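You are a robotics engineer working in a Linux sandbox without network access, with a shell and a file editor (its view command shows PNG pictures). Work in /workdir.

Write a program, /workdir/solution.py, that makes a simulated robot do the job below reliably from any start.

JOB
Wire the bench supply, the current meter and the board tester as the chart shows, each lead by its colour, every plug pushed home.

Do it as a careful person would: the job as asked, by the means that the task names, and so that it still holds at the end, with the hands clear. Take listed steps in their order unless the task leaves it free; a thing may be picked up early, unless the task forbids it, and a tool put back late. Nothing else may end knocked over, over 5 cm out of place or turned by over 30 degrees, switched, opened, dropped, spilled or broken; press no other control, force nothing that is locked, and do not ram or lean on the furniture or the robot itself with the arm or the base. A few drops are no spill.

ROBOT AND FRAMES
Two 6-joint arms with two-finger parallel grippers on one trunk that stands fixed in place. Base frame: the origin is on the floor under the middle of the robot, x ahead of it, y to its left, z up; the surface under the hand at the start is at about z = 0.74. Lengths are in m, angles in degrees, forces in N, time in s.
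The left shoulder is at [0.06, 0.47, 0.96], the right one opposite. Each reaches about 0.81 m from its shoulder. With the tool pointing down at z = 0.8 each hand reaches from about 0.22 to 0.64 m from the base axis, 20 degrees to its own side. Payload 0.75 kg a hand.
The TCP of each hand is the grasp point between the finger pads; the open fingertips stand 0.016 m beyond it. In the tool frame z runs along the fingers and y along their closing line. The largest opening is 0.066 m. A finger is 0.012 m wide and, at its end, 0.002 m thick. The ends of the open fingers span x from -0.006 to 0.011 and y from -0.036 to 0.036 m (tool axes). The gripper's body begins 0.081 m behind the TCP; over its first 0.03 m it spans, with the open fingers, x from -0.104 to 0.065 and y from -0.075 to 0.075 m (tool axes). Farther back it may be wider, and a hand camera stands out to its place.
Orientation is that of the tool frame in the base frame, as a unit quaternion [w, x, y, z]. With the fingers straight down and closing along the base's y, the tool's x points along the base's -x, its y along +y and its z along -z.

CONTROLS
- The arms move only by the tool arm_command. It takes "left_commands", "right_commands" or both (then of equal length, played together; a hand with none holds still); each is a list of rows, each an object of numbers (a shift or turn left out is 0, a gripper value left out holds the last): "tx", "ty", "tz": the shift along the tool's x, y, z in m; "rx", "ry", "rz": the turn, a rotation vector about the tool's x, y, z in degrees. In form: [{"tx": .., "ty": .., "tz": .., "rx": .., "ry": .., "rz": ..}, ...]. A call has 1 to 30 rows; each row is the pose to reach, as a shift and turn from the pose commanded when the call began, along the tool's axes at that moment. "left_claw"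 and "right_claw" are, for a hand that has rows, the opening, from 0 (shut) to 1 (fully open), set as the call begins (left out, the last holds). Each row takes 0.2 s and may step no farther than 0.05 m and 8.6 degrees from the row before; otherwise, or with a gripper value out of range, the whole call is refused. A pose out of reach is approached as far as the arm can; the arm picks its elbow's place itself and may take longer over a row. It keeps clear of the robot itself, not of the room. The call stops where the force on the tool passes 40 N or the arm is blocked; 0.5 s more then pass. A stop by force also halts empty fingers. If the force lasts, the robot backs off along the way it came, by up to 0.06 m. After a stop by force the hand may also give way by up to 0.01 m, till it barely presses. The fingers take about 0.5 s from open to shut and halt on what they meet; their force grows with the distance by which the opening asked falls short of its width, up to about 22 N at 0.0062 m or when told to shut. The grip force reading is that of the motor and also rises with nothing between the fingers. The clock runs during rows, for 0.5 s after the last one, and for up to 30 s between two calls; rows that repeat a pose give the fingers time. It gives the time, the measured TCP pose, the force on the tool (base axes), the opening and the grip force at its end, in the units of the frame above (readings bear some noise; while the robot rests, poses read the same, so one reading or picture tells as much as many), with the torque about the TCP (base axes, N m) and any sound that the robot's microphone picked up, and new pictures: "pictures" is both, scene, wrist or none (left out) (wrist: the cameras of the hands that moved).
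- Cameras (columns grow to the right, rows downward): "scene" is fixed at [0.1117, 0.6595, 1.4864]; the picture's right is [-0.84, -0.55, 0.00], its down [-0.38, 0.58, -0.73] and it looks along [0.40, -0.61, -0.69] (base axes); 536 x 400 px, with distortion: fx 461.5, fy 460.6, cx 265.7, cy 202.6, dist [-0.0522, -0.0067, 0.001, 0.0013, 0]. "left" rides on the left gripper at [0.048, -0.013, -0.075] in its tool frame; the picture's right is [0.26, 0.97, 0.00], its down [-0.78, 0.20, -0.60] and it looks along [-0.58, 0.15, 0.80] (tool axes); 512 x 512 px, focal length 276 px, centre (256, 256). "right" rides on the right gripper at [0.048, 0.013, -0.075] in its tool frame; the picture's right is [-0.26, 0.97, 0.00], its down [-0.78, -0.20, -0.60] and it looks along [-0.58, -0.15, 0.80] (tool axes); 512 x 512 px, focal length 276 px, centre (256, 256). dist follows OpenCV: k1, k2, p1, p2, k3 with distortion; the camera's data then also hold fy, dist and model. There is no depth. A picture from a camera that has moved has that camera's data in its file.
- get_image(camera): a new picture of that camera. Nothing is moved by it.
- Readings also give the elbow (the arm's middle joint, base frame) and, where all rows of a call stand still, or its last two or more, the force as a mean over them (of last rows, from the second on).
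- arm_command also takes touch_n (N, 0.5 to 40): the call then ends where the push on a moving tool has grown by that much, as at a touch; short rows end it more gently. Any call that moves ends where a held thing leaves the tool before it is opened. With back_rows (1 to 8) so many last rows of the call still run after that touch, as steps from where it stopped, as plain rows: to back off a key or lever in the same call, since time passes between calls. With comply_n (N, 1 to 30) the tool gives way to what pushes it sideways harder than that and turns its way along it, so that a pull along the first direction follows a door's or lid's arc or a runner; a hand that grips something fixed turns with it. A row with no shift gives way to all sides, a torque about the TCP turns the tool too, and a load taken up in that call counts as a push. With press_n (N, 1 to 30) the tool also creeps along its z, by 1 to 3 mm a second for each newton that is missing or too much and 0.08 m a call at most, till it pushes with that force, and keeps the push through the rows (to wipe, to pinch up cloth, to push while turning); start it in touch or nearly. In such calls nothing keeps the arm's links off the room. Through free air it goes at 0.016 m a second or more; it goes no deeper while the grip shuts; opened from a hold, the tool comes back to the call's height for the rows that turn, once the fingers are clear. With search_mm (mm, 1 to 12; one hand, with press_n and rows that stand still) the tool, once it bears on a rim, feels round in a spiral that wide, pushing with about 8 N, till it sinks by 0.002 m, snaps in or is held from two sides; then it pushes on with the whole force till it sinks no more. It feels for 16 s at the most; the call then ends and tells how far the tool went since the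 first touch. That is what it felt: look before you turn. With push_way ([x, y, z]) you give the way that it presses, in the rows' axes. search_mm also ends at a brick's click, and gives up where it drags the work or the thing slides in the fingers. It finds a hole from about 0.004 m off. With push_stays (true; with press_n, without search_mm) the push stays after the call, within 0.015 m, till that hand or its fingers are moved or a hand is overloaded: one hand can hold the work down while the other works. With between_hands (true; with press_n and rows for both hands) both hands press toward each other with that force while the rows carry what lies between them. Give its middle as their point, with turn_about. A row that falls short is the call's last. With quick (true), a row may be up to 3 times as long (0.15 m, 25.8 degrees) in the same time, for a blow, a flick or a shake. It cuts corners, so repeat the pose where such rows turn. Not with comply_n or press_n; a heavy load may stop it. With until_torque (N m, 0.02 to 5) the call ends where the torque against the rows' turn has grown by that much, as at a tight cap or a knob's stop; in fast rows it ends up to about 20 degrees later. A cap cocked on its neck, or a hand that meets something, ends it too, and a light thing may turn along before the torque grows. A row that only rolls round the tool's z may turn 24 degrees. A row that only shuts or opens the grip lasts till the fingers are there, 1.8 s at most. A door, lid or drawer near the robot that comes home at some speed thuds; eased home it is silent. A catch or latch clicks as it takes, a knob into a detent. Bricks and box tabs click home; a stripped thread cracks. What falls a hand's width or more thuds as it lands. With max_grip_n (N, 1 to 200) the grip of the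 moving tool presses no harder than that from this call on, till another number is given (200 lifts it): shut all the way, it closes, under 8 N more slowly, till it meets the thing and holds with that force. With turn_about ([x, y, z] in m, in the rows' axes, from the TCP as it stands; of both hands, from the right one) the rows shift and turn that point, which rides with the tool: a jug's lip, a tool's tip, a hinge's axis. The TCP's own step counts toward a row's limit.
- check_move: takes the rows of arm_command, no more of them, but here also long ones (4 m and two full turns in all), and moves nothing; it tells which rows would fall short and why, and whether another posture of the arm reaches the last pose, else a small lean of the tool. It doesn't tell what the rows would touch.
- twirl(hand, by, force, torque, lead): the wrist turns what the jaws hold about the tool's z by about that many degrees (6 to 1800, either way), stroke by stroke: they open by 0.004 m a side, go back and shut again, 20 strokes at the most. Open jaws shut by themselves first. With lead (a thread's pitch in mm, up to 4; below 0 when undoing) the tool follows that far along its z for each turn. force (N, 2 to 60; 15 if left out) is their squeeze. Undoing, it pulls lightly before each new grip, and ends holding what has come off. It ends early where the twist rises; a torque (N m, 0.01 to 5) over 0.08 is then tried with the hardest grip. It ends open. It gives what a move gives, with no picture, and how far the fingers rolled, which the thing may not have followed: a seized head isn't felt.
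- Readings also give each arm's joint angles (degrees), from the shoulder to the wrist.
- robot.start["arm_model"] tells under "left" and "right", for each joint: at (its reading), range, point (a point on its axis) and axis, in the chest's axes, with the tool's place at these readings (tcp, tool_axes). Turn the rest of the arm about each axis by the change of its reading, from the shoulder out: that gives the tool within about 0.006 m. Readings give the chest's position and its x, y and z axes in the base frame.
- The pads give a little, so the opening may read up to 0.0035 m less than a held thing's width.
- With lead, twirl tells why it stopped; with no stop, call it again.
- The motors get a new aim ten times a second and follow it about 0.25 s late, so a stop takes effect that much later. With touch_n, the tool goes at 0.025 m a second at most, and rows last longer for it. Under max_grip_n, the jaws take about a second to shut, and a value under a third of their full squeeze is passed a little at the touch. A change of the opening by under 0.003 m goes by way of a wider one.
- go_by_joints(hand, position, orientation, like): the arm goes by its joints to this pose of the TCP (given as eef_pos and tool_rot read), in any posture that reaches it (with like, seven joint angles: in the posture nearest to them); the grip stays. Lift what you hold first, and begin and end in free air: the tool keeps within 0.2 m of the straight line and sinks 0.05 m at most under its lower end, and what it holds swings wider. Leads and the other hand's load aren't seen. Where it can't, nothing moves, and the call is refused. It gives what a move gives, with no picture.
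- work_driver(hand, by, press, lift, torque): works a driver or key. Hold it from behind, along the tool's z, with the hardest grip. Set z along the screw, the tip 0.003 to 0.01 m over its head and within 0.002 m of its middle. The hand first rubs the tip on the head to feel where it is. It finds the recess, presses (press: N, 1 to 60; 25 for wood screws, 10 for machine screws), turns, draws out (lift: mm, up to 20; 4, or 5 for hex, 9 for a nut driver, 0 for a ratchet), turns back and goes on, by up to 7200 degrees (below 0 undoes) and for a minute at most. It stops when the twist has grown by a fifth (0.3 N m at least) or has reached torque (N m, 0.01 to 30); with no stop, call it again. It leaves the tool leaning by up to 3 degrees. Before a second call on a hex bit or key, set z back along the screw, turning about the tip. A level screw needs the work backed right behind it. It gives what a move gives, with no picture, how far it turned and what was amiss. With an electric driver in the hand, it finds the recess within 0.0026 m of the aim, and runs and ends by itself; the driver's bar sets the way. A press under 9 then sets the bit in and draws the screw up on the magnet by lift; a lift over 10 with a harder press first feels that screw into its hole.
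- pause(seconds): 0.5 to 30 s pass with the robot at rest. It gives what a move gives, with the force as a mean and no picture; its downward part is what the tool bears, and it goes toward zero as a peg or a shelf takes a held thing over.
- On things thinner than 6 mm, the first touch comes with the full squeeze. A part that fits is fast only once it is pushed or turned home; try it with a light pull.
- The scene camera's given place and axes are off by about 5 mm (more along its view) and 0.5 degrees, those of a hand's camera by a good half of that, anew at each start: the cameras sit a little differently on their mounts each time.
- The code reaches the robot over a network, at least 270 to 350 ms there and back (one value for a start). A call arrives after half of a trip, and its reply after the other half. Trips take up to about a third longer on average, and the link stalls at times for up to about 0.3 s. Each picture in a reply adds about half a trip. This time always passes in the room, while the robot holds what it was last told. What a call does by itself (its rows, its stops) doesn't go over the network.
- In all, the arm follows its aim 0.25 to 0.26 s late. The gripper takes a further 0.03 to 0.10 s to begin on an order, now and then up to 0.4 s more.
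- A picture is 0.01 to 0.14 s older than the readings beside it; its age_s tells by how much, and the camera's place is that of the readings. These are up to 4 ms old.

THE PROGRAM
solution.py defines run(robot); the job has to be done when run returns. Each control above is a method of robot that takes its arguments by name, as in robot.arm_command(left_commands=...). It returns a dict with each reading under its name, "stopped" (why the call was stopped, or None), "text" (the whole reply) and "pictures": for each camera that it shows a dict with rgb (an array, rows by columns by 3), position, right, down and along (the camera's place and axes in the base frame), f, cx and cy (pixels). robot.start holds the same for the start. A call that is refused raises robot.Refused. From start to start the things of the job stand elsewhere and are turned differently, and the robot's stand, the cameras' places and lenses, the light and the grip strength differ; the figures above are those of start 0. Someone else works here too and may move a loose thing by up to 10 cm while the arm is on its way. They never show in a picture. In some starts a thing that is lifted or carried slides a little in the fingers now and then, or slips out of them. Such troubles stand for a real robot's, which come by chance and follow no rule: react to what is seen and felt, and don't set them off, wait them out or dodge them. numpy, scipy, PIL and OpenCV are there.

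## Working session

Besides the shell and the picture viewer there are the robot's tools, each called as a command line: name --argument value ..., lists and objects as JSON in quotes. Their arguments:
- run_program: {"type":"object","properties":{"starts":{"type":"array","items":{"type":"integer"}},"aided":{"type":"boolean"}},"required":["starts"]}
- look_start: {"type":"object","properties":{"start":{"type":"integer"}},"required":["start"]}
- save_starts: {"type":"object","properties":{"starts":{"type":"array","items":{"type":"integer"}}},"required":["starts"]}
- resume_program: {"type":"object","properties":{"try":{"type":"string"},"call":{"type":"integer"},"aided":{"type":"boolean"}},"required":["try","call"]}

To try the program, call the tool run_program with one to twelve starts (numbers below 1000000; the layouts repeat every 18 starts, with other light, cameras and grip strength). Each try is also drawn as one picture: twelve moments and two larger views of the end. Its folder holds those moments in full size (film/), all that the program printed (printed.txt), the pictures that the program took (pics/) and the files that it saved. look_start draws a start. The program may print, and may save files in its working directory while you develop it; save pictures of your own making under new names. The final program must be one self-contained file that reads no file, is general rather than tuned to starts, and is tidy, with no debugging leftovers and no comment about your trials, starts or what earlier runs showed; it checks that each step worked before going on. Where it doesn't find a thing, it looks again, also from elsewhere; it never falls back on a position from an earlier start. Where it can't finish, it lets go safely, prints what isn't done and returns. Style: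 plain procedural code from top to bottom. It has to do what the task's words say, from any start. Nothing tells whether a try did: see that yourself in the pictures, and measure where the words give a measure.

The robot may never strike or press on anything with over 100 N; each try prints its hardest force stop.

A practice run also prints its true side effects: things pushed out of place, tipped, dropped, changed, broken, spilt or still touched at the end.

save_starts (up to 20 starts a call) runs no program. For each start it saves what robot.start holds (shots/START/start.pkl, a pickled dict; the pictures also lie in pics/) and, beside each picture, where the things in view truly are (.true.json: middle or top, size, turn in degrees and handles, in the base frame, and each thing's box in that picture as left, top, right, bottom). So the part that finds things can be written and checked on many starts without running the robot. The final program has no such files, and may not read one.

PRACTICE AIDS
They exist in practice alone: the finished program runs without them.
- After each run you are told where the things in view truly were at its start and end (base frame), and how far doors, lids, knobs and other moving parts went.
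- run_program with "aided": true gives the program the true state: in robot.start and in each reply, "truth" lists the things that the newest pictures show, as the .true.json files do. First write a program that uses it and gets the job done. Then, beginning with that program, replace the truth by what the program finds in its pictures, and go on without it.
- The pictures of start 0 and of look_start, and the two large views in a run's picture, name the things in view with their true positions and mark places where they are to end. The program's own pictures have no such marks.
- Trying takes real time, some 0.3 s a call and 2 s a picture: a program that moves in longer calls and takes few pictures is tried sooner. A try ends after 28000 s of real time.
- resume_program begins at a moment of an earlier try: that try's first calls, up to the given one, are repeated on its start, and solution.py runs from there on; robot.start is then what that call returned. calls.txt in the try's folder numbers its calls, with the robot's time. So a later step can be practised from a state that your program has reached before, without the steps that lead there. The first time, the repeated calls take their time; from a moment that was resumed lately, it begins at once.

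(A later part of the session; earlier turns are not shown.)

```bash
cd /workdir; cat parts/70_search.py; cat dev/t38.py; cat dev/lib.py
```

```text
# ---------------------------------------------------------------- getting to know the bench

def park(job, hand):
    return travel(job, hand, (np.array([0.28, 0.38 * SIDE[hand], job.table + 0.24]), tool_axes(0, 0)))


def use(job, hand):
    """Only one arm works over the bench at a time; the other one waits at its side."""
    if job.busy not in (hand, None):
        park(job, job.busy)
    job.busy = hand


def look_from(job, hand, pose, gap, margin=0.008):
    """A picture from this pose, or None where the hand cannot go there."""
    if not feasible(job, hand, pose, gap, margin):
        return None
    use(job, hand)
    return look(job, hand) if travel(job, hand, pose, gap, picture=True) else None


def learn_arm(job, hand):
    """Looks at the instruments from many sides to calibrate this arm; tells whether it saw enough of them."""
    side, own = SIDE[hand], "meter" if hand == "left" else "tester"
    views = []
    for x, y, yaw in ((0.36, 0.16, 10), (0.38, 0.02, -5), (0.33, 0.28, 0), (0.3, 0.1, -15), (0.3, 0.2, 25)):
        if len(views) < 2 or not all(times_sighted(job, hand, name) for name in (own, "supply")):
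            pose = np.array([x, y * side, job.table + 0.19]), tool_axes(yaw * side, 35)
            views += filter(None, [look_from(job, hand, pose, OPEN_GAP)])
            if len(views) > 1 and calibrate_mount(job.arms[hand], views):
                job.sightings = [sighting for sighting in job.sightings if sighting.hand != hand]
                for view in views:
                    learn_from(job, view)
    for name, aside, back, rise, yaw, pitch in CLOSE_LOOKS:
        box = job.boxes.get(name or own)
        if box:
            position = place(box, np.array([0, aside * side, rise])) - back * box[1] @ about_z(yaw * side)[:, 0]
            position -= max(0, box[1][:, 0] @ (position - box[0]) + 0.075 * (yaw != 0)) * box[1][:, 0]
            for step in range(6):
                pose = position + step * np.array([-0.01, 0.01 * side, 0]), box[1] @ tool_axes(yaw * side, pitch)
                view = look_from(job, hand, pose, OPEN_GAP)
                if view:
                    learn_from(job, view)
                    break
    return all(times_sighted(job, hand, name) >= 2 for name in (own, "supply"))


def survey(job, leads, rounds=len(SURVEY_SPOTS)):
    """Looks over the table, first near the hand, till the loose plugs of these leads are found.

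    A plug that is not seen again, as when a cable lies on it, is taken to be where it was.
    """
    seen = {lead: [SimpleNamespace(pose=pose, sureness=0.65) for pose in job.lying[lead]] for lead in leads}
    near = pose_now(job, job.busy)[0][1]
    for spots in SURVEY_SPOTS[:rounds]:
        for x, y, height, yaw in sorted(spots, key=lambda spot: abs(spot[1] - near)):
            missing = [lead for lead in leads
                       if sum(plug.sureness > 0.7 for plug in seen[lead]) < len(open_sockets(job, lead))]
            pose = np.array([x, y, job.table + height]), tool_axes(yaw, 0)
            view = missing and look_from(job, "left" if y > 0 else "right", pose, OPEN_GAP)
            if view:
                flat = top_view(job, view)
                for lead in missing:
                    plugs = [plug for plug in find_plugs(job, view, lead, flat) if in_work_area(job, plug.pose)]
                    for plug in plugs:
                        plug.sureness *= 0.7 ** sum(kind == lead and apart(pose, plug.pose) < 0.015
                                                    for kind, pose in job.mistaken)
                    seen[lead] = distinct(seen[lead] + plugs)
    for lead in leads:
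        job.lying[lead] = [level(job, lead, plug.pose) for plug in seen[lead][:len(open_sockets(job, lead))]]


def in_work_area(job, plug):
    """On the table between the robot and the instruments, or beside them."""
    middle = place(plug, MIDDLE)
    return 0.18 < middle[0] < max(box[0][0] for box in job.boxes.values()) + 0.08 and abs(middle[1]) < 0.52


def sockets_of(lead):
    """The two sockets that the chart joins with this lead, from left to right."""
    return [(lead, name) for name in BOXES if lead in BOXES[name][2]]


def open_sockets(job, lead):
    return [socket for socket in sockets_of(lead) if socket not in job.filled]
"""replays the calibration of logged runs with the present code"""
from an import *
import time
for run in sys.argv[1:] or [r[5:] for r in sorted(glob.glob('runs/01[67]_*'))]:
    L,old=open_run(run);job=new_job(SimpleNamespace(start=L[0]));t=time.time()
    for h in HANDS:
        V=[view_of(job,r,h) for r in L[:30] if r['tag']=='learn_arm' and h in r.get('pictures',{})]
        calibrate_mount(job.arms[h],V[:2])
        for v in V: v.clear=clear_of_fingers(v,job.arms[h].mount);learn_from(job,v)
    print(run,''.join(s.name[0].upper() if s.hand=='left' else s.name[0] for s in job.sightings),' '.join(f'{b[0][0]*1000:.0f},{b[0][1]*1000:.1f},{heading(b[1]):.1f}' for n in BOXES for b in [job.boxes[n]]),round(time.time()-t,1))
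import glob,os,pickle,sys
def source(upto=99):
    return ''.join(open(f).read() for f in sorted(glob.glob('/workdir/parts/*.py')) if int(os.path.basename(f)[:2])<=upto)
exec(compile(source(),'/tmp/sol_all.py','exec'),globals())
open('/tmp/sol_all.py','w').write(source())
np.set_printoptions(suppress=True,precision=2,linewidth=220,floatmode='fixed')
from mont import mont
from zoom import zoom
def dots(im,pix,box,s,col=(0,255,0),r=1):
    for u,v in pix:
        if np.isfinite(u) and abs(u)<5000 and abs(v)<5000: cv2.circle(im,(int(((u-box[0]+.5)*s-.5)*8),int(((v-box[1]+.5)*s-.5)*8)),r*8,col,-1,cv2.LINE_AA,3)
def bgr(view): return view.image.clip(0,255).astype(np.uint8)[...,::-1].copy()
def load(run):
    L=pickle.load(open(f'/workdir/runs/{run}/log.pkl','rb'))
    for r in L:
        for p in r.get('pictures',{}).values():
            if p['rgb'].ndim<3: p['rgb']=cv2.imdecode(p['rgb'],1)
    return L
```

```bash
cd /workdir; cat parts/80_work.py
```

```text
# ---------------------------------------------------------------- picking up and putting down

def look_again(job, plan, lead, plug):
    """Hovers over the place where a plug was seen and gives its pose now, or None where it is gone."""
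    view = look_from(job, plan.hand, hover_pose(plug, plan.grip), approach_gap(lead), 0.002)
    found = find_plugs(job, view, lead, expected=plug) if view else []
    best = max(found, key=lambda fit: fit.sureness - 3 * apart(fit.pose, plug), default=None)
    return best.pose if best and apart(best.pose, plug) < 0.12 else None


def holding(job, hand, lead):
    return -4 * MM < gap_now(job, hand) - plug_size(lead)[1] < 1.5 * MM


def load_of(job, hand, lead):
    return [place(job.arms[hand].held, part) for part in plug_parts(lead)]


def let_go(job, hand, lead):
    """Opens the fingers a little and draws them away from the plug."""
    set_gap(job, hand, approach_gap(lead) + 2 * MM)
    job.arms[hand].held = None
    position, axes = pose_now(job, hand)
    upward = UP - axes[2, 1] * axes[:, 1]
    go(job, hand, (position + 0.032 * upward - 0.012 * axes[:, 2], axes), stride=0.02)


def close_on(job, hand, lead, plug, grip):
    """Shuts the fingers on a plug and notes its pose in the tool's frame; tells whether they hold it."""
    if not (set_gap(job, hand, 0.0) and holding(job, hand, lead)):
        return False
    position = compose(invert(plug), pose_now(job, hand))[0] @ grip_frame(grip) * (1, 0, 1)
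    job.arms[hand].held = invert((position, grip_frame(grip).T @ grip[1]))
    return True


def pick_up(job, hand, lead, plug, grip):
    """Comes down on a plug that the hand hovers over, looks once more, grips and lifts it."""
    above = over_plug(plug, grip, 0.016)
    if not (go(job, hand, above, stride=0.015) and settle(job, hand, above[0], 0.8 * MM)):
        return False
    view = look(job, hand)
    fit = fit_plug(lead, view, camera_of(job, view), plug, (3, 2, 1, 1, 2, 4), ((0, 0),), lead == "white")
    plug = level(job, lead, fit.pose)
    return (fit.share > 0.4 and go(job, hand, over_plug(plug, grip, -2 * MM), stride=0.006)
            and close_on(job, hand, lead, plug, grip)
            and go(job, hand, hover_pose(plug, grip), stride=0.02) and holding(job, hand, lead))


def carry(job, hand, lead, pose, rise, picture=False):
    """Takes the held plug over this tool pose and lowers it there; tells whether it is still held."""
    return (travel(job, hand, raised(pose, rise), load=load_of(job, hand, lead))
            and go(job, hand, pose, picture=picture, stride=0.015) and holding(job, hand, lead))


def measure_held(job, hand, lead):
    """Finds the plug's pose in the fingers with the hand camera; tells whether it could be made out."""
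    arm, view = job.arms[hand], look(job, hand)
    for spread, starts, enough in (
            ((1.5, 0.5, 1, 2, 10, 1.5), [(0, tilt) for tilt in (0, -10, 10)], 0.7),
            ((4, 0.5, 3, 5, 25, 2), [(along, tilt) for along in (0, -6, 6) for tilt in (0, -15, 15, -35, 35)], 0.5)):
        fit = fit_plug(lead, view, arm.mount, arm.held, spread, starts, lead == "white", PINCH)
        if fit.share > enough and fit.count > 30:
            arm.held = fit.pose
            return True
    return False


def nudge(job, lead, plug, backward):
    """Draws the fingertips across a plug: one on its edge tips over, one in a tight place comes out of it.

    Gives the pose at which it should lie then, or None where the fingers cannot get at it.
    """
    middle, yaw = place(plug, MIDDLE) * (1, 1, 0), heading(plug[1]) % 180 - 90
    height, stroke = (11.5 * MM, 12 * MM) if on_edge(plug) else (2 * MM, 45 * MM)
    way = about_z(yaw)[:, 0] * (1 if (middle[0] < 0.33) != (backward and on_edge(plug)) else -1)
    for run_up in np.array([20, 16, 13, 10, 7, 4, 1]) * MM:
        for hand in sorted(HANDS, key=lambda hand: -SIDE[hand] * middle[1]):
            for pitch in (10, 25, -10, -25):
                axes = tool_axes(yaw, pitch)
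                start = middle - run_up * way - axes @ FINGER[0][:2].mean(axis=0), axes
                start = raised(start, job.table + height - lowest(start, finger_parts(NUDGE_GAP)))
                end = start[0] + (run_up + stroke) * way, axes
                stops = [raised(start, 0.04), start, end, raised(end, 0.04)]
                if all(feasible(job, hand, stop, NUDGE_GAP, 1 * MM) for stop in stops):
                    use(job, hand)
                    if travel(job, hand, stops[0], NUDGE_GAP):
                        for stop in stops[1:]:
                            go(job, hand, stop, stride=0.008)
                    return level(job, lead, (plug[0] + stroke * way, plug[1]))
    return None


def outward(socket):
    """1 for a lead's left socket, -1 for its right one."""
    return 1 if socket == sockets_of(socket[0])[0] else -1


def apron_edge(job):
    """The loops of the plugged leads come to rest between this x and the instruments."""
    return min(box[0][0] for box in job.boxes.values()) - APRON


def spots_before(job, socket, near):
    """Costs and poses for a plug on the table between y = near and its socket, within reach of its other end."""
    lead, front = socket[0], socket_pose(job, *socket)[0]
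    anchors = [socket_pose(job, *other)[0] for other in sockets_of(lead) if other != socket and other in job.filled]
    return [(8 * abs(y - front[1]) + 6 * abs(y - near) + 8 * abs(x - front[0] + 0.11),
             level(job, lead, (np.array([x, y, 0]), about_z(yaw * outward(socket)))))
            for x in front[0] - np.arange(0.08, 0.21, 0.015)
            for y in np.arange(min(near, front[1]) - 0.08, max(near, front[1]) + 0.08, 0.02)
            if all(np.hypot(*(anchor[:2] - (x, y))) < np.linalg.norm(anchor - front) + 0.05 for anchor in anchors)
            for yaw in (0, 30, 60, 85)]


def spots_aside(job, socket, near):
    """Costs and poses for a plug off the apron, best a little outward of y = near, which keeps its lead straight."""
    side, edge = outward(socket), apron_edge(job)
    return [(50 * abs(step - 0.025) + 10 * abs(edge - 0.03 - x),
             level(job, socket[0], (np.array([x, near + side * step, 0]), about_z(90 * side))))
            for x in np.arange(edge - 0.01, 0.215, -0.006) for step in np.arange(-0.05, 0.1, 0.015)]


def crowding(job, plug):
    """How much already lies where this plug and the fingers beside it would be."""
    footprint = np.array([(x, y, 0) for x in range(-40, 17, 2) for y in range(-16, 17, 2)]) * MM
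    cells = np.round((place(plug, footprint)[:, :2] - AREA_CORNER) / MM).astype(int)
    clutter = job.clutter[tuple(np.clip(cells, 0, np.subtract(AREA_CELLS, 1)).T)].mean()
    return clutter + sum(max(0, 0.5 - apart(plug, other) / 0.1) for poses in job.lying.values() for other in poses)


def laying_pose(job, hand, lead, plug):
    """The tool's pose that lays the held plug on the table at this pose, or None where it cannot go there."""
    held = job.arms[hand].held
    fingers, parts = invert(held)[1][:, 2], load_of(job, hand, lead) + finger_parts(gap_now(job, hand))
    for roll in (0, -9, 9, -18, 18):
        axes = tool_axes(heading(plug[1]), np.clip(np.degrees(np.arctan2(fingers[0], -fingers[2])), -10, 45), roll)
        pose = place(plug, MIDDLE) - axes @ place(held, MIDDLE), axes
        pose = raised(pose, job.table + 1 * MM - lowest(pose, parts))
        if all(feasible(job, hand, raised(pose, rise), approach_gap(lead), 0.012) for rise in (0, 0.06)):
            return pose
    return None


def put_down(job, hand, socket, spots, origin=None):
    """Lays the held plug on the best of these spots; where its cable holds it back, at its origin or just below."""
    lead, options = socket[0], []
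    for cost, plug in sorted(((cost + 25 * crowding(job, plug), plug) for cost, plug in spots), key=lambda s: s[0]):
        if len(options) < 15 and laying_pose(job, hand, lead, plug):
            plan = direct_grip(job, socket, plug)
            options.append((cost + (plan.cost / 2 if plan else 15), plug))
    for plug in (min(options, key=lambda option: option[0], default=(0, origin))[1], origin, None):
        plug = plug or level(job, lead, compose(pose_now(job, hand), job.arms[hand].held))
        pose = holding(job, hand, lead) and laying_pose(job, hand, lead, plug)
        if pose and carry(job, hand, lead, pose, 0.06):
            job.lying[lead].append(plug)
            break
    let_go(job, hand, lead)


def take(job, socket, direct):
    """Finds the loose plug that is meant for this socket and picks it up, trying anew after each mishap.

    With direct, it prefers a grip that can push the plug home. Gives the plan that worked, or None.
    """
    lead, missed, surveys, lost = socket[0], 0, 0, len(job.lying[socket[0]]) < len(open_sockets(job, socket[0]))
    for attempt in range(12):
        if lost and surveys < 3:
            survey(job, [lead])
            surveys, lost = surveys + 1, False
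        lying = job.lying[lead]
        if not lying:
            return None
        lying.sort(key=lambda pose: pose[0][1] * outward(socket))
        believed, shallow = lying.pop(), missed % 3 == 2
        plan = not on_edge(believed) and (direct and not shallow and direct_grip(job, socket, believed)
                                          or lifting_grip(job, socket, believed, shallow))
        plug = look_again(job, plan, lead, believed) if plan else nudge(job, lead, believed, attempt % 4 > 1)
        if not plug:
            job.mistaken.append((lead, believed))
            lost = True
            continue
        lost = any(apart(pose, plug) < 0.02 for pose in lying)
        lying[:] = [pose for pose in lying if apart(pose, plug) > 0.02] + [plug]
        if lost or not plan or on_edge(plug) or apart(plug, believed) > 0.015:
            continue
        if can_grip(job, plan.hand, lead, plug, plan.grip, 0.002):
            if pick_up(job, plan.hand, lead, plug, plan.grip):
                plan.origin = lying.pop()
                return plan
            let_go(job, plan.hand, lead)
        missed += 1
    return None


# ---------------------------------------------------------------- pushing home

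def push_lead(hand, joints, force):
    """By how much the aim of each joint must lead it for the tool to push with this force."""
    points, axes, pose = arm_chain(hand, joints)
    return np.degrees(np.cross(axes, pose[0] - points) @ force / STIFFNESS)


def push(job, hand, socket, home, run_up=()):
    """Moves the held plug along its socket's axis toward the tool pose home; gives how deep its tip got.

    The joints are soft and stick, so the run-up keeps them all moving one way and corrects their aim
    at each of its stops. The force then grows only as the tip gets in, till the plug snaps home or stalls.
    """
    arm, length, way = job.arms[hand], plug_size(socket[0])[0], socket_pose(job, *socket)[1][:, 0]
    tip, snaps = place(arm.held, np.array([length, 0, 0])), job.snaps

    def lag(depth):
        return place(home, tip) + (depth - length) * way - place(pose_now(job, hand), tip)

    def on_axis(depth):
        return joints_for(arm, (home[0] + (depth - length) * way, home[1]))

    def correction(shift):
        now = joints_now(job, hand)
        return with_position(hand, now, forward(hand, now)[0] + shift) - now

    down, up = slack(hand, on_axis(0))
    lead, trim = np.where(on_axis(0) > on_axis(-5 * MM), up, down), np.zeros(6)
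    for depth in run_up:
        if not send(job, hand, [on_axis(depth) + lead + trim] * 2):
            return -way @ lag(0)
        trim = np.clip(trim + 0.6 * correction(lag(depth)), -0.5, 0.5)
    depth, force, stalls = -way @ lag(0), 0.0, 0
    for _ in range(25):
        goal, snapped = on_axis(depth + 2.5 * MM), job.snaps > snaps
        aim = goal + lead + trim + push_lead(hand, goal, force * way) + 0.5 * correction(lag(0)[2] * UP)
        if not send(job, hand, [aim] * 2):
            break
        gain, depth = -way @ lag(0) - depth, -way @ lag(0)
        give = np.linalg.norm(forward(hand, goal + push_lead(hand, goal, 16 * way))[0] - forward(hand, goal)[0]) / 16
        most = min(np.interp(depth, (1 * MM, 3 * MM, 6 * MM), (2.5, 7, 16)), LONGEST_LEAD / give)
        stalls = stalls + 1 if gain < 0.3 * MM and force >= most - 0.5 else 0
        if snapped or stalls == 2 or depth > length + 4 * MM:
            break
        force = float(np.clip(force + 1.5 * (2 - gain / MM), 0, most))
    if arm.aim_known:
        now = joints_now(job, hand)
        send(job, hand, list(np.linspace(arm.aim, now + np.mean(slack(hand, now), axis=0), 6)[1:]))
    if job.snaps > snaps:
        job.snapped.add(socket)
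    return depth


def insert(job, hand, socket):
    """Carries the held plug to its socket and pushes it in; tells whether it sticks there."""
    lead, arm = socket[0], job.arms[hand]
    length, axis = plug_size(lead)[0], socket_pose(job, *socket)

    def lined_up(back):
        option = insertion_roll(job, hand, socket, invert(arm.held))
        return option and line_up(job, socket, option[1], invert(arm.held), back)

    if not (lined_up(0) and carry(job, hand, lead, lined_up(0.09), 0.02, picture=True)
            and measure_held(job, hand, lead)):
        return False
    for offset in np.array([(0, 0, 0), (0, 0, 0.7), (0, 0, -0.7)]) * MM:
        if not (lined_up(0) and go(job, hand, lined_up(length + 0.024), picture=True, stride=0.015)
                and holding(job, hand, lead)):
            return False
        measure_held(job, hand, lead)
        learn_from(job, look(job, hand))
        home = lined_up(0)
        if not home:
            return False
        push(job, hand, socket, (home[0] + offset, home[1]), np.array([-13, -8.5, -4.5, -1.5]) * MM)
        if socket in job.snapped or not holding(job, hand, lead):
            return socket in job.snapped
        measure_held(job, hand, lead)
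        seat = compose(invert(axis), compose(pose_now(job, hand), arm.held))
        if seat[0][0] + length > 5 * MM and np.linalg.norm(seat[0][1:]) < 2.5 * MM:
            return True
        position, axes = pose_now(job, hand)
        go(job, hand, (position - 0.025 * axis[1][:, 0], axes), stride=0.01)
    return False


# ---------------------------------------------------------------- checking

def fit_seated(job, view, socket):
    """The fit of a plug that sticks in this socket or hangs from its mouth; its pose is counted from home."""
    lead, name = socket
    camera, outline, tip = camera_of(job, view), front_outline(name), np.array([plug_size(lead)[0], 0, 0])
    front = fit_pose([view], [camera], job.boxes[name], lambda *_: outline, (0.7, 0.7, 0.4, 0.1, 0.1, 0.2), (3, 2, 2))
    home = shifted(front.pose, [0, BOXES[name][2][lead], 0])
    fit = fit_plug(lead, view, camera, home, (8, 0.4, 0.3, 2 if lead == "white" else 15, 2, 2),
                   [(-back, 0) for back in (0, 3, 6, 9, 12)], pivot=np.zeros(3))
    if fit.share < 0.5:
        hanging = fit_plug(lead, view, camera, shifted(compose(home, ((2 * MM, 0, 0), about_y(-20))), -tip),
                           (3, 1, 1, 10, 15, 10), [(0, tilt) for tilt in (-20, -10, 0, 10)], pivot=tip)
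        fit = hanging if hanging.share > 0.55 else fit
    fit.pose = compose(invert(home), fit.pose)
    return fit


def inspect(job, hand, socket):
    """The pose, counted from home, of the plug that sticks in this socket, or None where none is seen."""
    fits = []
    for yaw, pitch in ((-40, 15), (0, 20), (40, 20), (-40, 25), (-60, 30), (0, 35)):
        if len(fits) < 3 and all(fit.share < 0.55 for fit in fits):
            pose = compose(socket_pose(job, *socket), (MIDDLE, tool_axes(yaw * SIDE[hand], pitch)))
            view = look_from(job, hand, shifted(pose, [-0.008, 0, -0.062]), 0.04)
            fits += [fit_seated(job, view, socket)] if view else []
    best = max(fits, key=lambda fit: fit.share * (fit.count > 30), default=None)
    return best.pose if best and best.count > 30 and best.share > 0.42 else None


def grip_seated(job, hand, socket, seat):
    """Takes a fresh, deep grip on the plug that sticks in this socket; tells whether the fingers hold it."""
    lead, droop = socket[0], np.degrees(np.arcsin(seat[1][2, 0]))
    plug = compose(socket_pose(job, *socket), (seat[0], about_z(heading(seat[1])) @ about_y(-droop)))
    for roll in (0,) if lead == "white" else (0, -10, 10, -20, 20):
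        for pitch in (30, 35, 40, 45):
            grip = grip_pose(lead, pitch - droop, roll, 0.011)
            pose = over_plug(plug, grip, 0, 2 * MM)
            above = raised(shifted(pose, (0, 0, -0.012)), 0.025)
            if all(feasible(job, hand, stop, approach_gap(lead), 0.001, socket) for stop in (pose, above)):
                return (travel(job, hand, above, approach_gap(lead)) and go(job, hand, pose, stride=0.012)
                        and settle(job, hand, pose[0], 1 * MM) and close_on(job, hand, lead, plug, grip))
    return False


def make_fast(job, hand, socket):
    """Looks at a socket: a plug short of home is pushed on, one that hangs askew is taken out and laid down.

    Tells whether the plug was found home, with nothing to do.
    """
    lead, length = socket[0], plug_size(socket[0])[0]
    job.home.discard(socket)
    for attempt in range(4):
        seat = inspect(job, hand, socket)
        if not seat:
            job.filled.discard(socket)
            job.snapped.discard(socket)
            break
        job.filled.add(socket)
        back, way = -seat[0][0], socket_pose(job, *socket)[1][:, 0]
        if back < 1 * MM and (socket in job.snapped or attempt > 0):
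            job.home.add(socket)
            job.snapped.add(socket)
            return attempt == 0
        if grip_seated(job, hand, socket, seat):
            position, axes = pose_now(job, hand)
            if seat[1][0, 0] < np.cos(np.radians(8)) or back > length - 2 * MM:
                job.filled.discard(socket)
                job.snapped.discard(socket)
                go(job, hand, (position - 0.05 * way, axes), stride=0.01)
                put_down(job, hand, socket, spots_before(job, socket, position[1]))
                break
            push(job, hand, socket, (position + back * way, axes))
        let_go(job, hand, lead)
    return False


# ---------------------------------------------------------------- the job

def clear_apron(job, lead):
    """Moves a loose lead away from the instruments, where the loop of another one would come to trap it."""
    moved = False
    for socket in sockets_of(lead) if len(open_sockets(job, lead)) == 2 else ():
        plugs = sorted(job.lying[lead], key=lambda pose: pose[0][1] * outward(socket))
        if plugs and place(plugs[-1], MIDDLE)[0] > apron_edge(job) + 0.01:
            plan, moved = take(job, socket, False), True
            if plan:
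                put_down(job, plan.hand, socket, spots_aside(job, socket, plan.origin[0][1]), plan.origin)
    if moved:
        survey(job, list(PLUGS), 1)


def plug_in(job, socket):
    """Brings a loose plug of this socket's lead home; one that is gripped awkwardly is first laid down anew."""
    lead = socket[0]
    for _ in range(6):
        plan = socket not in job.filled and take(job, socket, True)
        if not plan:
            return
        hand = plan.hand
        if not (plan.direct and insert(job, hand, socket)) and holding(job, hand, lead):
            put_down(job, hand, socket, spots_before(job, socket, pose_now(job, hand)[0][1]), plan.origin)
            continue
        let_go(job, hand, lead)
        if socket in job.snapped:
            job.filled.add(socket)
        else:
            make_fast(job, hand, socket)


def nearer_hand(job, socket):
    grip = grip_pose(socket[0], 30)
    return min(HANDS, key=lambda hand: (insertion_roll(job, hand, socket, grip) or (100,))[0]
               - SIDE[hand] * socket_pose(job, *socket)[0][1])


def wire(job):
    """Plugs in the leads, from the nearest to the instruments to the farthest, then checks every socket."""
    survey(job, list(PLUGS))
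    leads = sorted(PLUGS, key=lambda lead: -np.mean([pose[0][0] for pose in job.lying[lead]] or [0]))
    sockets = sorted((socket for lead in leads for socket in sockets_of(lead)),
                     key=lambda socket: socket_pose(job, *socket)[0][1])
    for _ in range(4):
        for rank, lead in enumerate(leads):
            if open_sockets(job, lead):
                for later in reversed(leads[rank + 1:]):
                    clear_apron(job, later)
                for socket in sorted(sockets_of(lead), key=lambda socket: socket[1] != "supply"):
                    plug_in(job, socket)
                survey(job, list(PLUGS), 1)
        if all([make_fast(job, nearer_hand(job, socket), socket) for socket in sockets]):
            return


def run(robot):
    job = new_job(robot)
    for hand in HANDS:
        park(job, hand)
    unsure = [hand for hand in HANDS if not learn_arm(job, hand)]
    if all(learn_arm(job, hand) for hand in unsure):
        wire(job)
    else:
        print("The three instruments could not all be made out.")
    park(job, job.busy)
    undone = [" at the ".join(socket) for lead in PLUGS for socket in sockets_of(lead) if socket not in job.home]
    print("Not plugged home: " + ", ".join(undone) if undone else "All five leads are plugged home.")
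```

```bash
cd /workdir; cat parts/50_motion.py parts/62_plan.py
```

```text
# ---------------------------------------------------------------- moving

def joints_now(job, hand):
    return inverse(hand, read_pose(job.reply, hand))


def pose_now(job, hand):
    return true_pose(job.arms[hand], joints_now(job, hand))


def gap_now(job, hand):
    return job.reply[hand + "_finger_gap"]


def reachable(joints, leeway=0):
    """Inside the joint ranges, and away from the stretched elbow and the straight wrist."""
    return bool(np.all(joints >= np.subtract((-170, -95, 31, -150, 10, -168), leeway))
                and np.all(joints <= np.add((170, 63, 168, 150, 119, 168), leeway)))


def with_position(hand, joints, position):
    """The same wrist angles, with the first three joints changed so that the tool is at position."""
    joints = joints.copy()
    for _ in range(4):
        points, axes, pose = arm_chain(hand, joints)
        step = np.linalg.lstsq(np.cross(axes[:3], pose[0] - points[:3]).T, position - pose[0], rcond=None)[0]
        joints[:3] += np.clip(np.degrees(step), -15, 15)
    return joints


def glide(hand, start, goal, stride=0.035):
    """Joint angles for the rows of a straight, eased move; the wrist joints turn evenly."""
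    begin, end = forward(hand, start), forward(hand, goal)
    sweep = max(np.linalg.norm(turn_between(begin[1], end[1])), np.abs(goal - start).max())
    count = int(np.ceil(1.3 * max(np.linalg.norm(end[0] - begin[0]) / stride, sweep / 6, 0.1)))
    shares = np.arange(1, count + 1) / count
    shares -= 0.3 * np.sin(2 * np.pi * shares) / (2 * np.pi)
    return [with_position(hand, start + share * (goal - start), begin[0] + share * (end[0] - begin[0]))
            for share in shares]


def take_aim(job, hand):
    """Rows count from the last command, which is unknown at first and after a stop: this sets a known one."""
    arm, now = job.arms[hand], joints_now(job, hand)
    aim = now + np.mean(slack(hand, now), axis=0)
    position, axes = forward(hand, aim)
    x, y, z, w = Rotation.from_matrix(axes).as_quat()
    try:
        job.reply = job.robot.go_by_joints(hand=hand, position=position.tolist(), orientation=[w, x, y, z],
                                           like=job.reply[hand + "_joint angles"])
        arm.aim, arm.aim_known = aim, not job.reply["stopped"]
    except job.robot.Refused:
        arm.aim = now


def send(job, hand, path, gap=None, picture=False):
    """Plays the rows that lead through these joint angles; tells whether they ran to their end."""
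    arm = job.arms[hand]
    if not arm.aim_known:
        take_aim(job, hand)
    poses = [forward(hand, arm.aim)]
    for joints in path:
        pose, last = forward(hand, joints), poses[-1]
        shift, twist = pose[0] - last[0], turn_between(last[1], pose[1])
        count = int(max(np.linalg.norm(shift) / 0.045, np.linalg.norm(twist) / 8)) + 1
        poses += [(last[0] + shift * k / count, last[1] @ turn(twist * k / count)) for k in range(1, count + 1)]
    while len(poses) > 1:
        origin, rows = poses[0], []
        for position, axes in poses[1:31]:
            twist = turn_between(origin[1], axes)
            rows.append(dict(zip(("tx", "ty", "tz", "rx", "ry", "rz"),
                                 np.r_[origin[1].T @ (position - origin[0]), twist].tolist())))
            if np.linalg.norm(twist) > 120:
                break
        poses = poses[len(rows):]
        order = {hand + "_commands": rows, "pictures": "wrist" if picture and len(poses) == 1 else "none"}
        if gap is not None:
            order[hand + "_claw"] = min(1.0, gap / OPEN_GAP)
        try:
            job.reply = job.robot.arm_command(**order)
        except job.robot.Refused as refusal:
            print("A move was refused:", refusal)
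            job.reply = dict(job.reply, stopped="refused", heard=None)
        job.snaps += "snap" in str(job.reply.get("heard"))
        if job.reply["stopped"]:
            arm.aim, arm.aim_known = joints_now(job, hand), False
            return False
    arm.aim = path[-1]
    return True


def slack(hand, joints):
    """By how much each joint's aim must differ from its angle to turn it down, and to turn it up."""
    points = arm_chain(hand, joints)[0]
    reach = np.linalg.norm((points[3] - points[0])[:2])
    return (np.array([-0.08, 0.3 - 4.3 * reach, -0.65, -0.15, -0.1, -0.15]),
            np.array([0.06, 0.15 - 1.15 * reach, -0.08, 0.15, 0.1, 0.15]))


def aim_for(job, hand, goal):
    """The joint angles to command so that the joints, with their weight and friction, come to rest at goal."""
    now = joints_now(job, hand)
    down, up = slack(hand, goal)
    lead = np.clip(job.arms[hand].aim - now, down - 0.5, up + 0.4)
    lead = np.where(np.abs(goal - now) > 2, (down + up) / 2, lead)
    lead = np.where(goal > now + 0.02, np.maximum(lead, up), lead)
    return goal + np.where(goal < now - 0.02, np.minimum(lead, down), lead)


def arrived(job, hand, pose):
    """An arm that falls short of a pose also leaves its command there."""
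    arm = job.arms[hand]
    arm.aim_known &= bool(np.linalg.norm(pose_now(job, hand)[0] - pose[0]) < 0.015)
    return arm.aim_known


def go(job, hand, pose, gap=None, picture=False, stride=0.035):
    """A straight move to a true pose of the tool; tells whether it got there."""
    arm = job.arms[hand]
    path = glide(hand, arm.aim, aim_for(job, hand, joints_for(arm, pose)), stride)
    return send(job, hand, path + path[-1:] * 2, gap, picture) and arrived(job, hand, pose)


def set_gap(job, hand, gap):
    if not job.arms[hand].aim_known:
        take_aim(job, hand)
    return send(job, hand, [job.arms[hand].aim] * 4, gap)


def settle(job, hand, position, tolerance):
    """Nudges the first three joints till the tool is at position; tells whether nothing stopped them."""
    arm = job.arms[hand]
    for _ in range(4):
        if np.linalg.norm(pose_now(job, hand)[0] - position) < tolerance:
            break
        goal = with_position(hand, joints_now(job, hand) + arm.offsets, position - arm.shift) - arm.offsets
        if not send(job, hand, [np.r_[aim_for(job, hand, goal)[:3], arm.aim[3:]]] * 2):
            return False
    return True


def look(job, hand):
    """The newest picture of this hand's camera; one is taken if the last reply holds none."""
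    if hand not in job.reply.get("pictures", {}):
        send(job, hand, [job.arms[hand].aim], picture=True)
    return view_of(job, job.reply, hand)


# ---------------------------------------------------------------- keeping clear

def block(ranges):
    return np.array([(x, y, z) for x in ranges[0] for y in ranges[1] for z in ranges[2]]) * MM


def case_corners(name):
    half = BOXES[name][1] / 2 / MM + 2
    return block(((0, 120), (-half, half), (-44, 28)))


def socket_pose(job, lead, name):
    return shifted(job.boxes[name], [0, BOXES[name][2][lead], 0])


def obstacles(job, spared=None):
    """The corners of the deck, the instruments and the plugs that sit in them."""
    things = [block(DECK)] + [place(pose, case_corners(name)) for name, pose in job.boxes.items()]
    things += [place(socket_pose(job, *socket), block(((-50, 0), (-8, 8), (-6, 6))))
               for socket in job.filled if socket != spared]
    return np.array(things)


def hand_parts(gap):
    return finger_parts(gap) + [block(ranges) for ranges in HAND_BLOCKS]


def clearance(pose, parts, things):
    """At least how far the convex parts, carried at this pose, stay from all the things."""
    ways = block([(-1, 0, 1)] * 3)
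    ways = np.vstack([ways, ways @ pose[1].T, np.cross(ways[:, None], pose[1].T).reshape(-1, 3)])
    lengths = np.linalg.norm(ways, axis=1)
    ways = (ways[lengths > 1e-6] / lengths[lengths > 1e-6, None]).T
    nearest = np.array([(place(pose, part) @ ways).min(axis=0) for part in parts])
    return (nearest[:, None] - (things @ ways).max(axis=1)).max(axis=2).min()


def lowest(pose, parts):
    return place(pose, np.vstack(parts))[:, 2].min()


def feasible(job, hand, pose, gap, margin, spared=None):
    return (reachable(joints_for(job.arms[hand], pose))
            and clearance(pose, hand_parts(gap), obstacles(job, spared)) > margin)


def raised(pose, rise):
    return pose[0] + rise * UP, pose[1]


def route(job, hand, goal, parts):
    """Joint angles that lead to the goal joints clear of everything, as low and as straight as may be."""
    arm, things, start = job.arms[hand], obstacles(job), joints_now(job, hand)
    ends = [true_pose(arm, start), true_pose(arm, goal)]
    margin = min([0.012] + [clearance(pose, parts, things) - 0.002 for pose in ends])
    floor = min([job.table + 0.04] + [lowest(pose, parts) - 0.004 for pose in ends])
    detours = [[joints_for(arm, (np.array([0.35, y, job.table + 0.14]), tool_axes(0, 10)))]
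               for y in ((ends[0][0][1] + ends[1][0][1]) / 2, 0.22 * SIDE[hand])]
    for detour in [[]] + detours:
        for height in job.table + np.array([0, 0.075, 0.1, 0.13, 0.17]):
            stops = [joints_for(arm, raised(pose, max(0, height - pose[0][2]))) for pose in ends]
            stops = [start, stops[0], *detour, stops[1], goal]
            path = [joints for a, b in zip(stops, stops[1:]) if np.abs(a - b).max() > 0.01
                    for joints in glide(hand, a, b)]
            poses = [true_pose(arm, joints) for joints in path]
            if (all(reachable(joints, 6) for joints in path) and all(lowest(pose, parts) > floor for pose in poses)
                    and all(clearance(pose, parts, things) > margin for pose in poses)):
                return path or [goal]
    return None


def travel(job, hand, pose, gap=None, picture=False, load=()):
    """Takes the hand, with the parts in load, to a true pose by a clear way; tells whether it got there."""
    arm = job.arms[hand]
    if not arm.aim_known:
        take_aim(job, hand)
    goal = joints_for(arm, pose)
    path = route(job, hand, goal, hand_parts(max(gap or 0, gap_now(job, hand))) + list(load))
    if path is None:
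        return False
    leads = np.linspace(arm.aim - joints_now(job, hand), aim_for(job, hand, goal) - goal, len(path) + 1)[1:]
    path = list(path + leads)
    return send(job, hand, path + path[-1:] * 2, gap, picture) and arrived(job, hand, pose)


# ---------------------------------------------------------------- choosing grips

def grip_pose(lead, pitch, roll=0, depth=None):
    """The tool's pose in a plug's frame: the fingertips are just behind the shoulder, depth below the axis."""
    _, width, height = plug_size(lead)
    axes = tool_axes(0, pitch, roll)
    tips = np.vstack(finger_parts(width, [FINGER[0][[0, 1, 3, 5]]])) @ axes.T
    rise = -(depth or height / 2) - tips[:, 2].min()
    return np.array([-5.5 * MM - tips[:, 0].max(), -rise * np.tan(np.radians(roll)), rise]), axes


def grip_frame(grip):
    """The plug's axes once it has rolled to lie flat against the pads."""
    return np.c_[(1, 0, 0), grip[1][:, 1], np.cross((1, 0, 0), grip[1][:, 1])]


def approach_gap(lead):
    return plug_size(lead)[1] + 8 * MM


def over_plug(plug, grip, rise, back=0.0):
    """The tool's pose on its way down to a grip."""
    return compose(shifted(plug, grip_frame(grip) @ (-back, 0, rise)), grip)


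def hover_pose(plug, grip):
    return over_plug(plug, grip, 0.05, 0.015)


def can_grip(job, hand, lead, plug, grip, margin):
    return all(feasible(job, hand, pose, approach_gap(lead), margin)
               for pose in (compose(plug, grip), over_plug(plug, grip, 0.016), hover_pose(plug, grip)))


def line_up(job, socket, roll, grip, back):
    """The tool's pose that holds a plug on its socket's axis, so far short of home."""
    return compose(compose(socket_pose(job, *socket), (np.array([-back, 0, 0]), turn([roll, 0, 0]))), grip)


def insertion_roll(job, hand, socket, grip):
    """The cost and the roll about its axis with which this hand best pushes a plug home, or None."""
    options = []
    for roll in (0,) if socket[0] == "white" else (0, -10, 10, -20, 20):
        poses = [line_up(job, socket, roll, grip, back) for back in (-0.002, 0.05, 0.1)]
        if all(feasible(job, hand, pose, approach_gap(socket[0]), 0, socket) for pose in poses):
            joints = np.array([joints_for(job.arms[hand], pose) for pose in poses])
            cramped = max(0, 50 - joints[:, 2].min()) / 5 + max(0, 20 - joints[:, 4].min()) / 4
            options.append((abs(roll) / 10 + cramped, roll))
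    return min(options, default=None)


def direct_grip(job, socket, plug):
    """The hand and the grip that take this plug from the table straight into the socket, or None."""
    lead, options = socket[0], []
    for hand in HANDS:
        for pitch in (30, 35, 25, 40, 20):
            insertion = insertion_roll(job, hand, socket, grip_pose(lead, pitch))
            for roll in (0, -6, 6, -12, 12, -18, 18)[:5 if lead == "white" else 7] if insertion else ():
                grip = grip_pose(lead, pitch, roll)
                if can_grip(job, hand, lead, plug, grip, 0.006):
                    cost = insertion[0] + abs(pitch - 30) / 5 + abs(roll) / 2
                    options.append(SimpleNamespace(cost=cost, hand=hand, grip=grip, direct=True))
                    break
    return min(options, key=lambda option: option.cost, default=None)


def lifting_grip(job, socket, plug, shallow):
    """The hand and the grip that at least lift this plug, or None; a shallow grip stays above the cables."""
    lead = socket[0]
    depth = plug_size(lead)[2] / 2 - 4 * MM * shallow
    hands = sorted(HANDS, key=lambda hand: -SIDE[hand] * (plug[0][1] + socket_pose(job, *socket)[0][1]))
    for margin in (0.006, 0.003):
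        for roll in sorted(range(-36, 37, 4), key=abs):
            for hand in hands:
                for pitch in (15, 5, 25, 35, -10, 45):
                    grip = grip_pose(lead, pitch, roll, depth)
                    if can_grip(job, hand, lead, plug, grip, margin):
                        return SimpleNamespace(hand=hand, grip=grip, direct=False)
    return None
```

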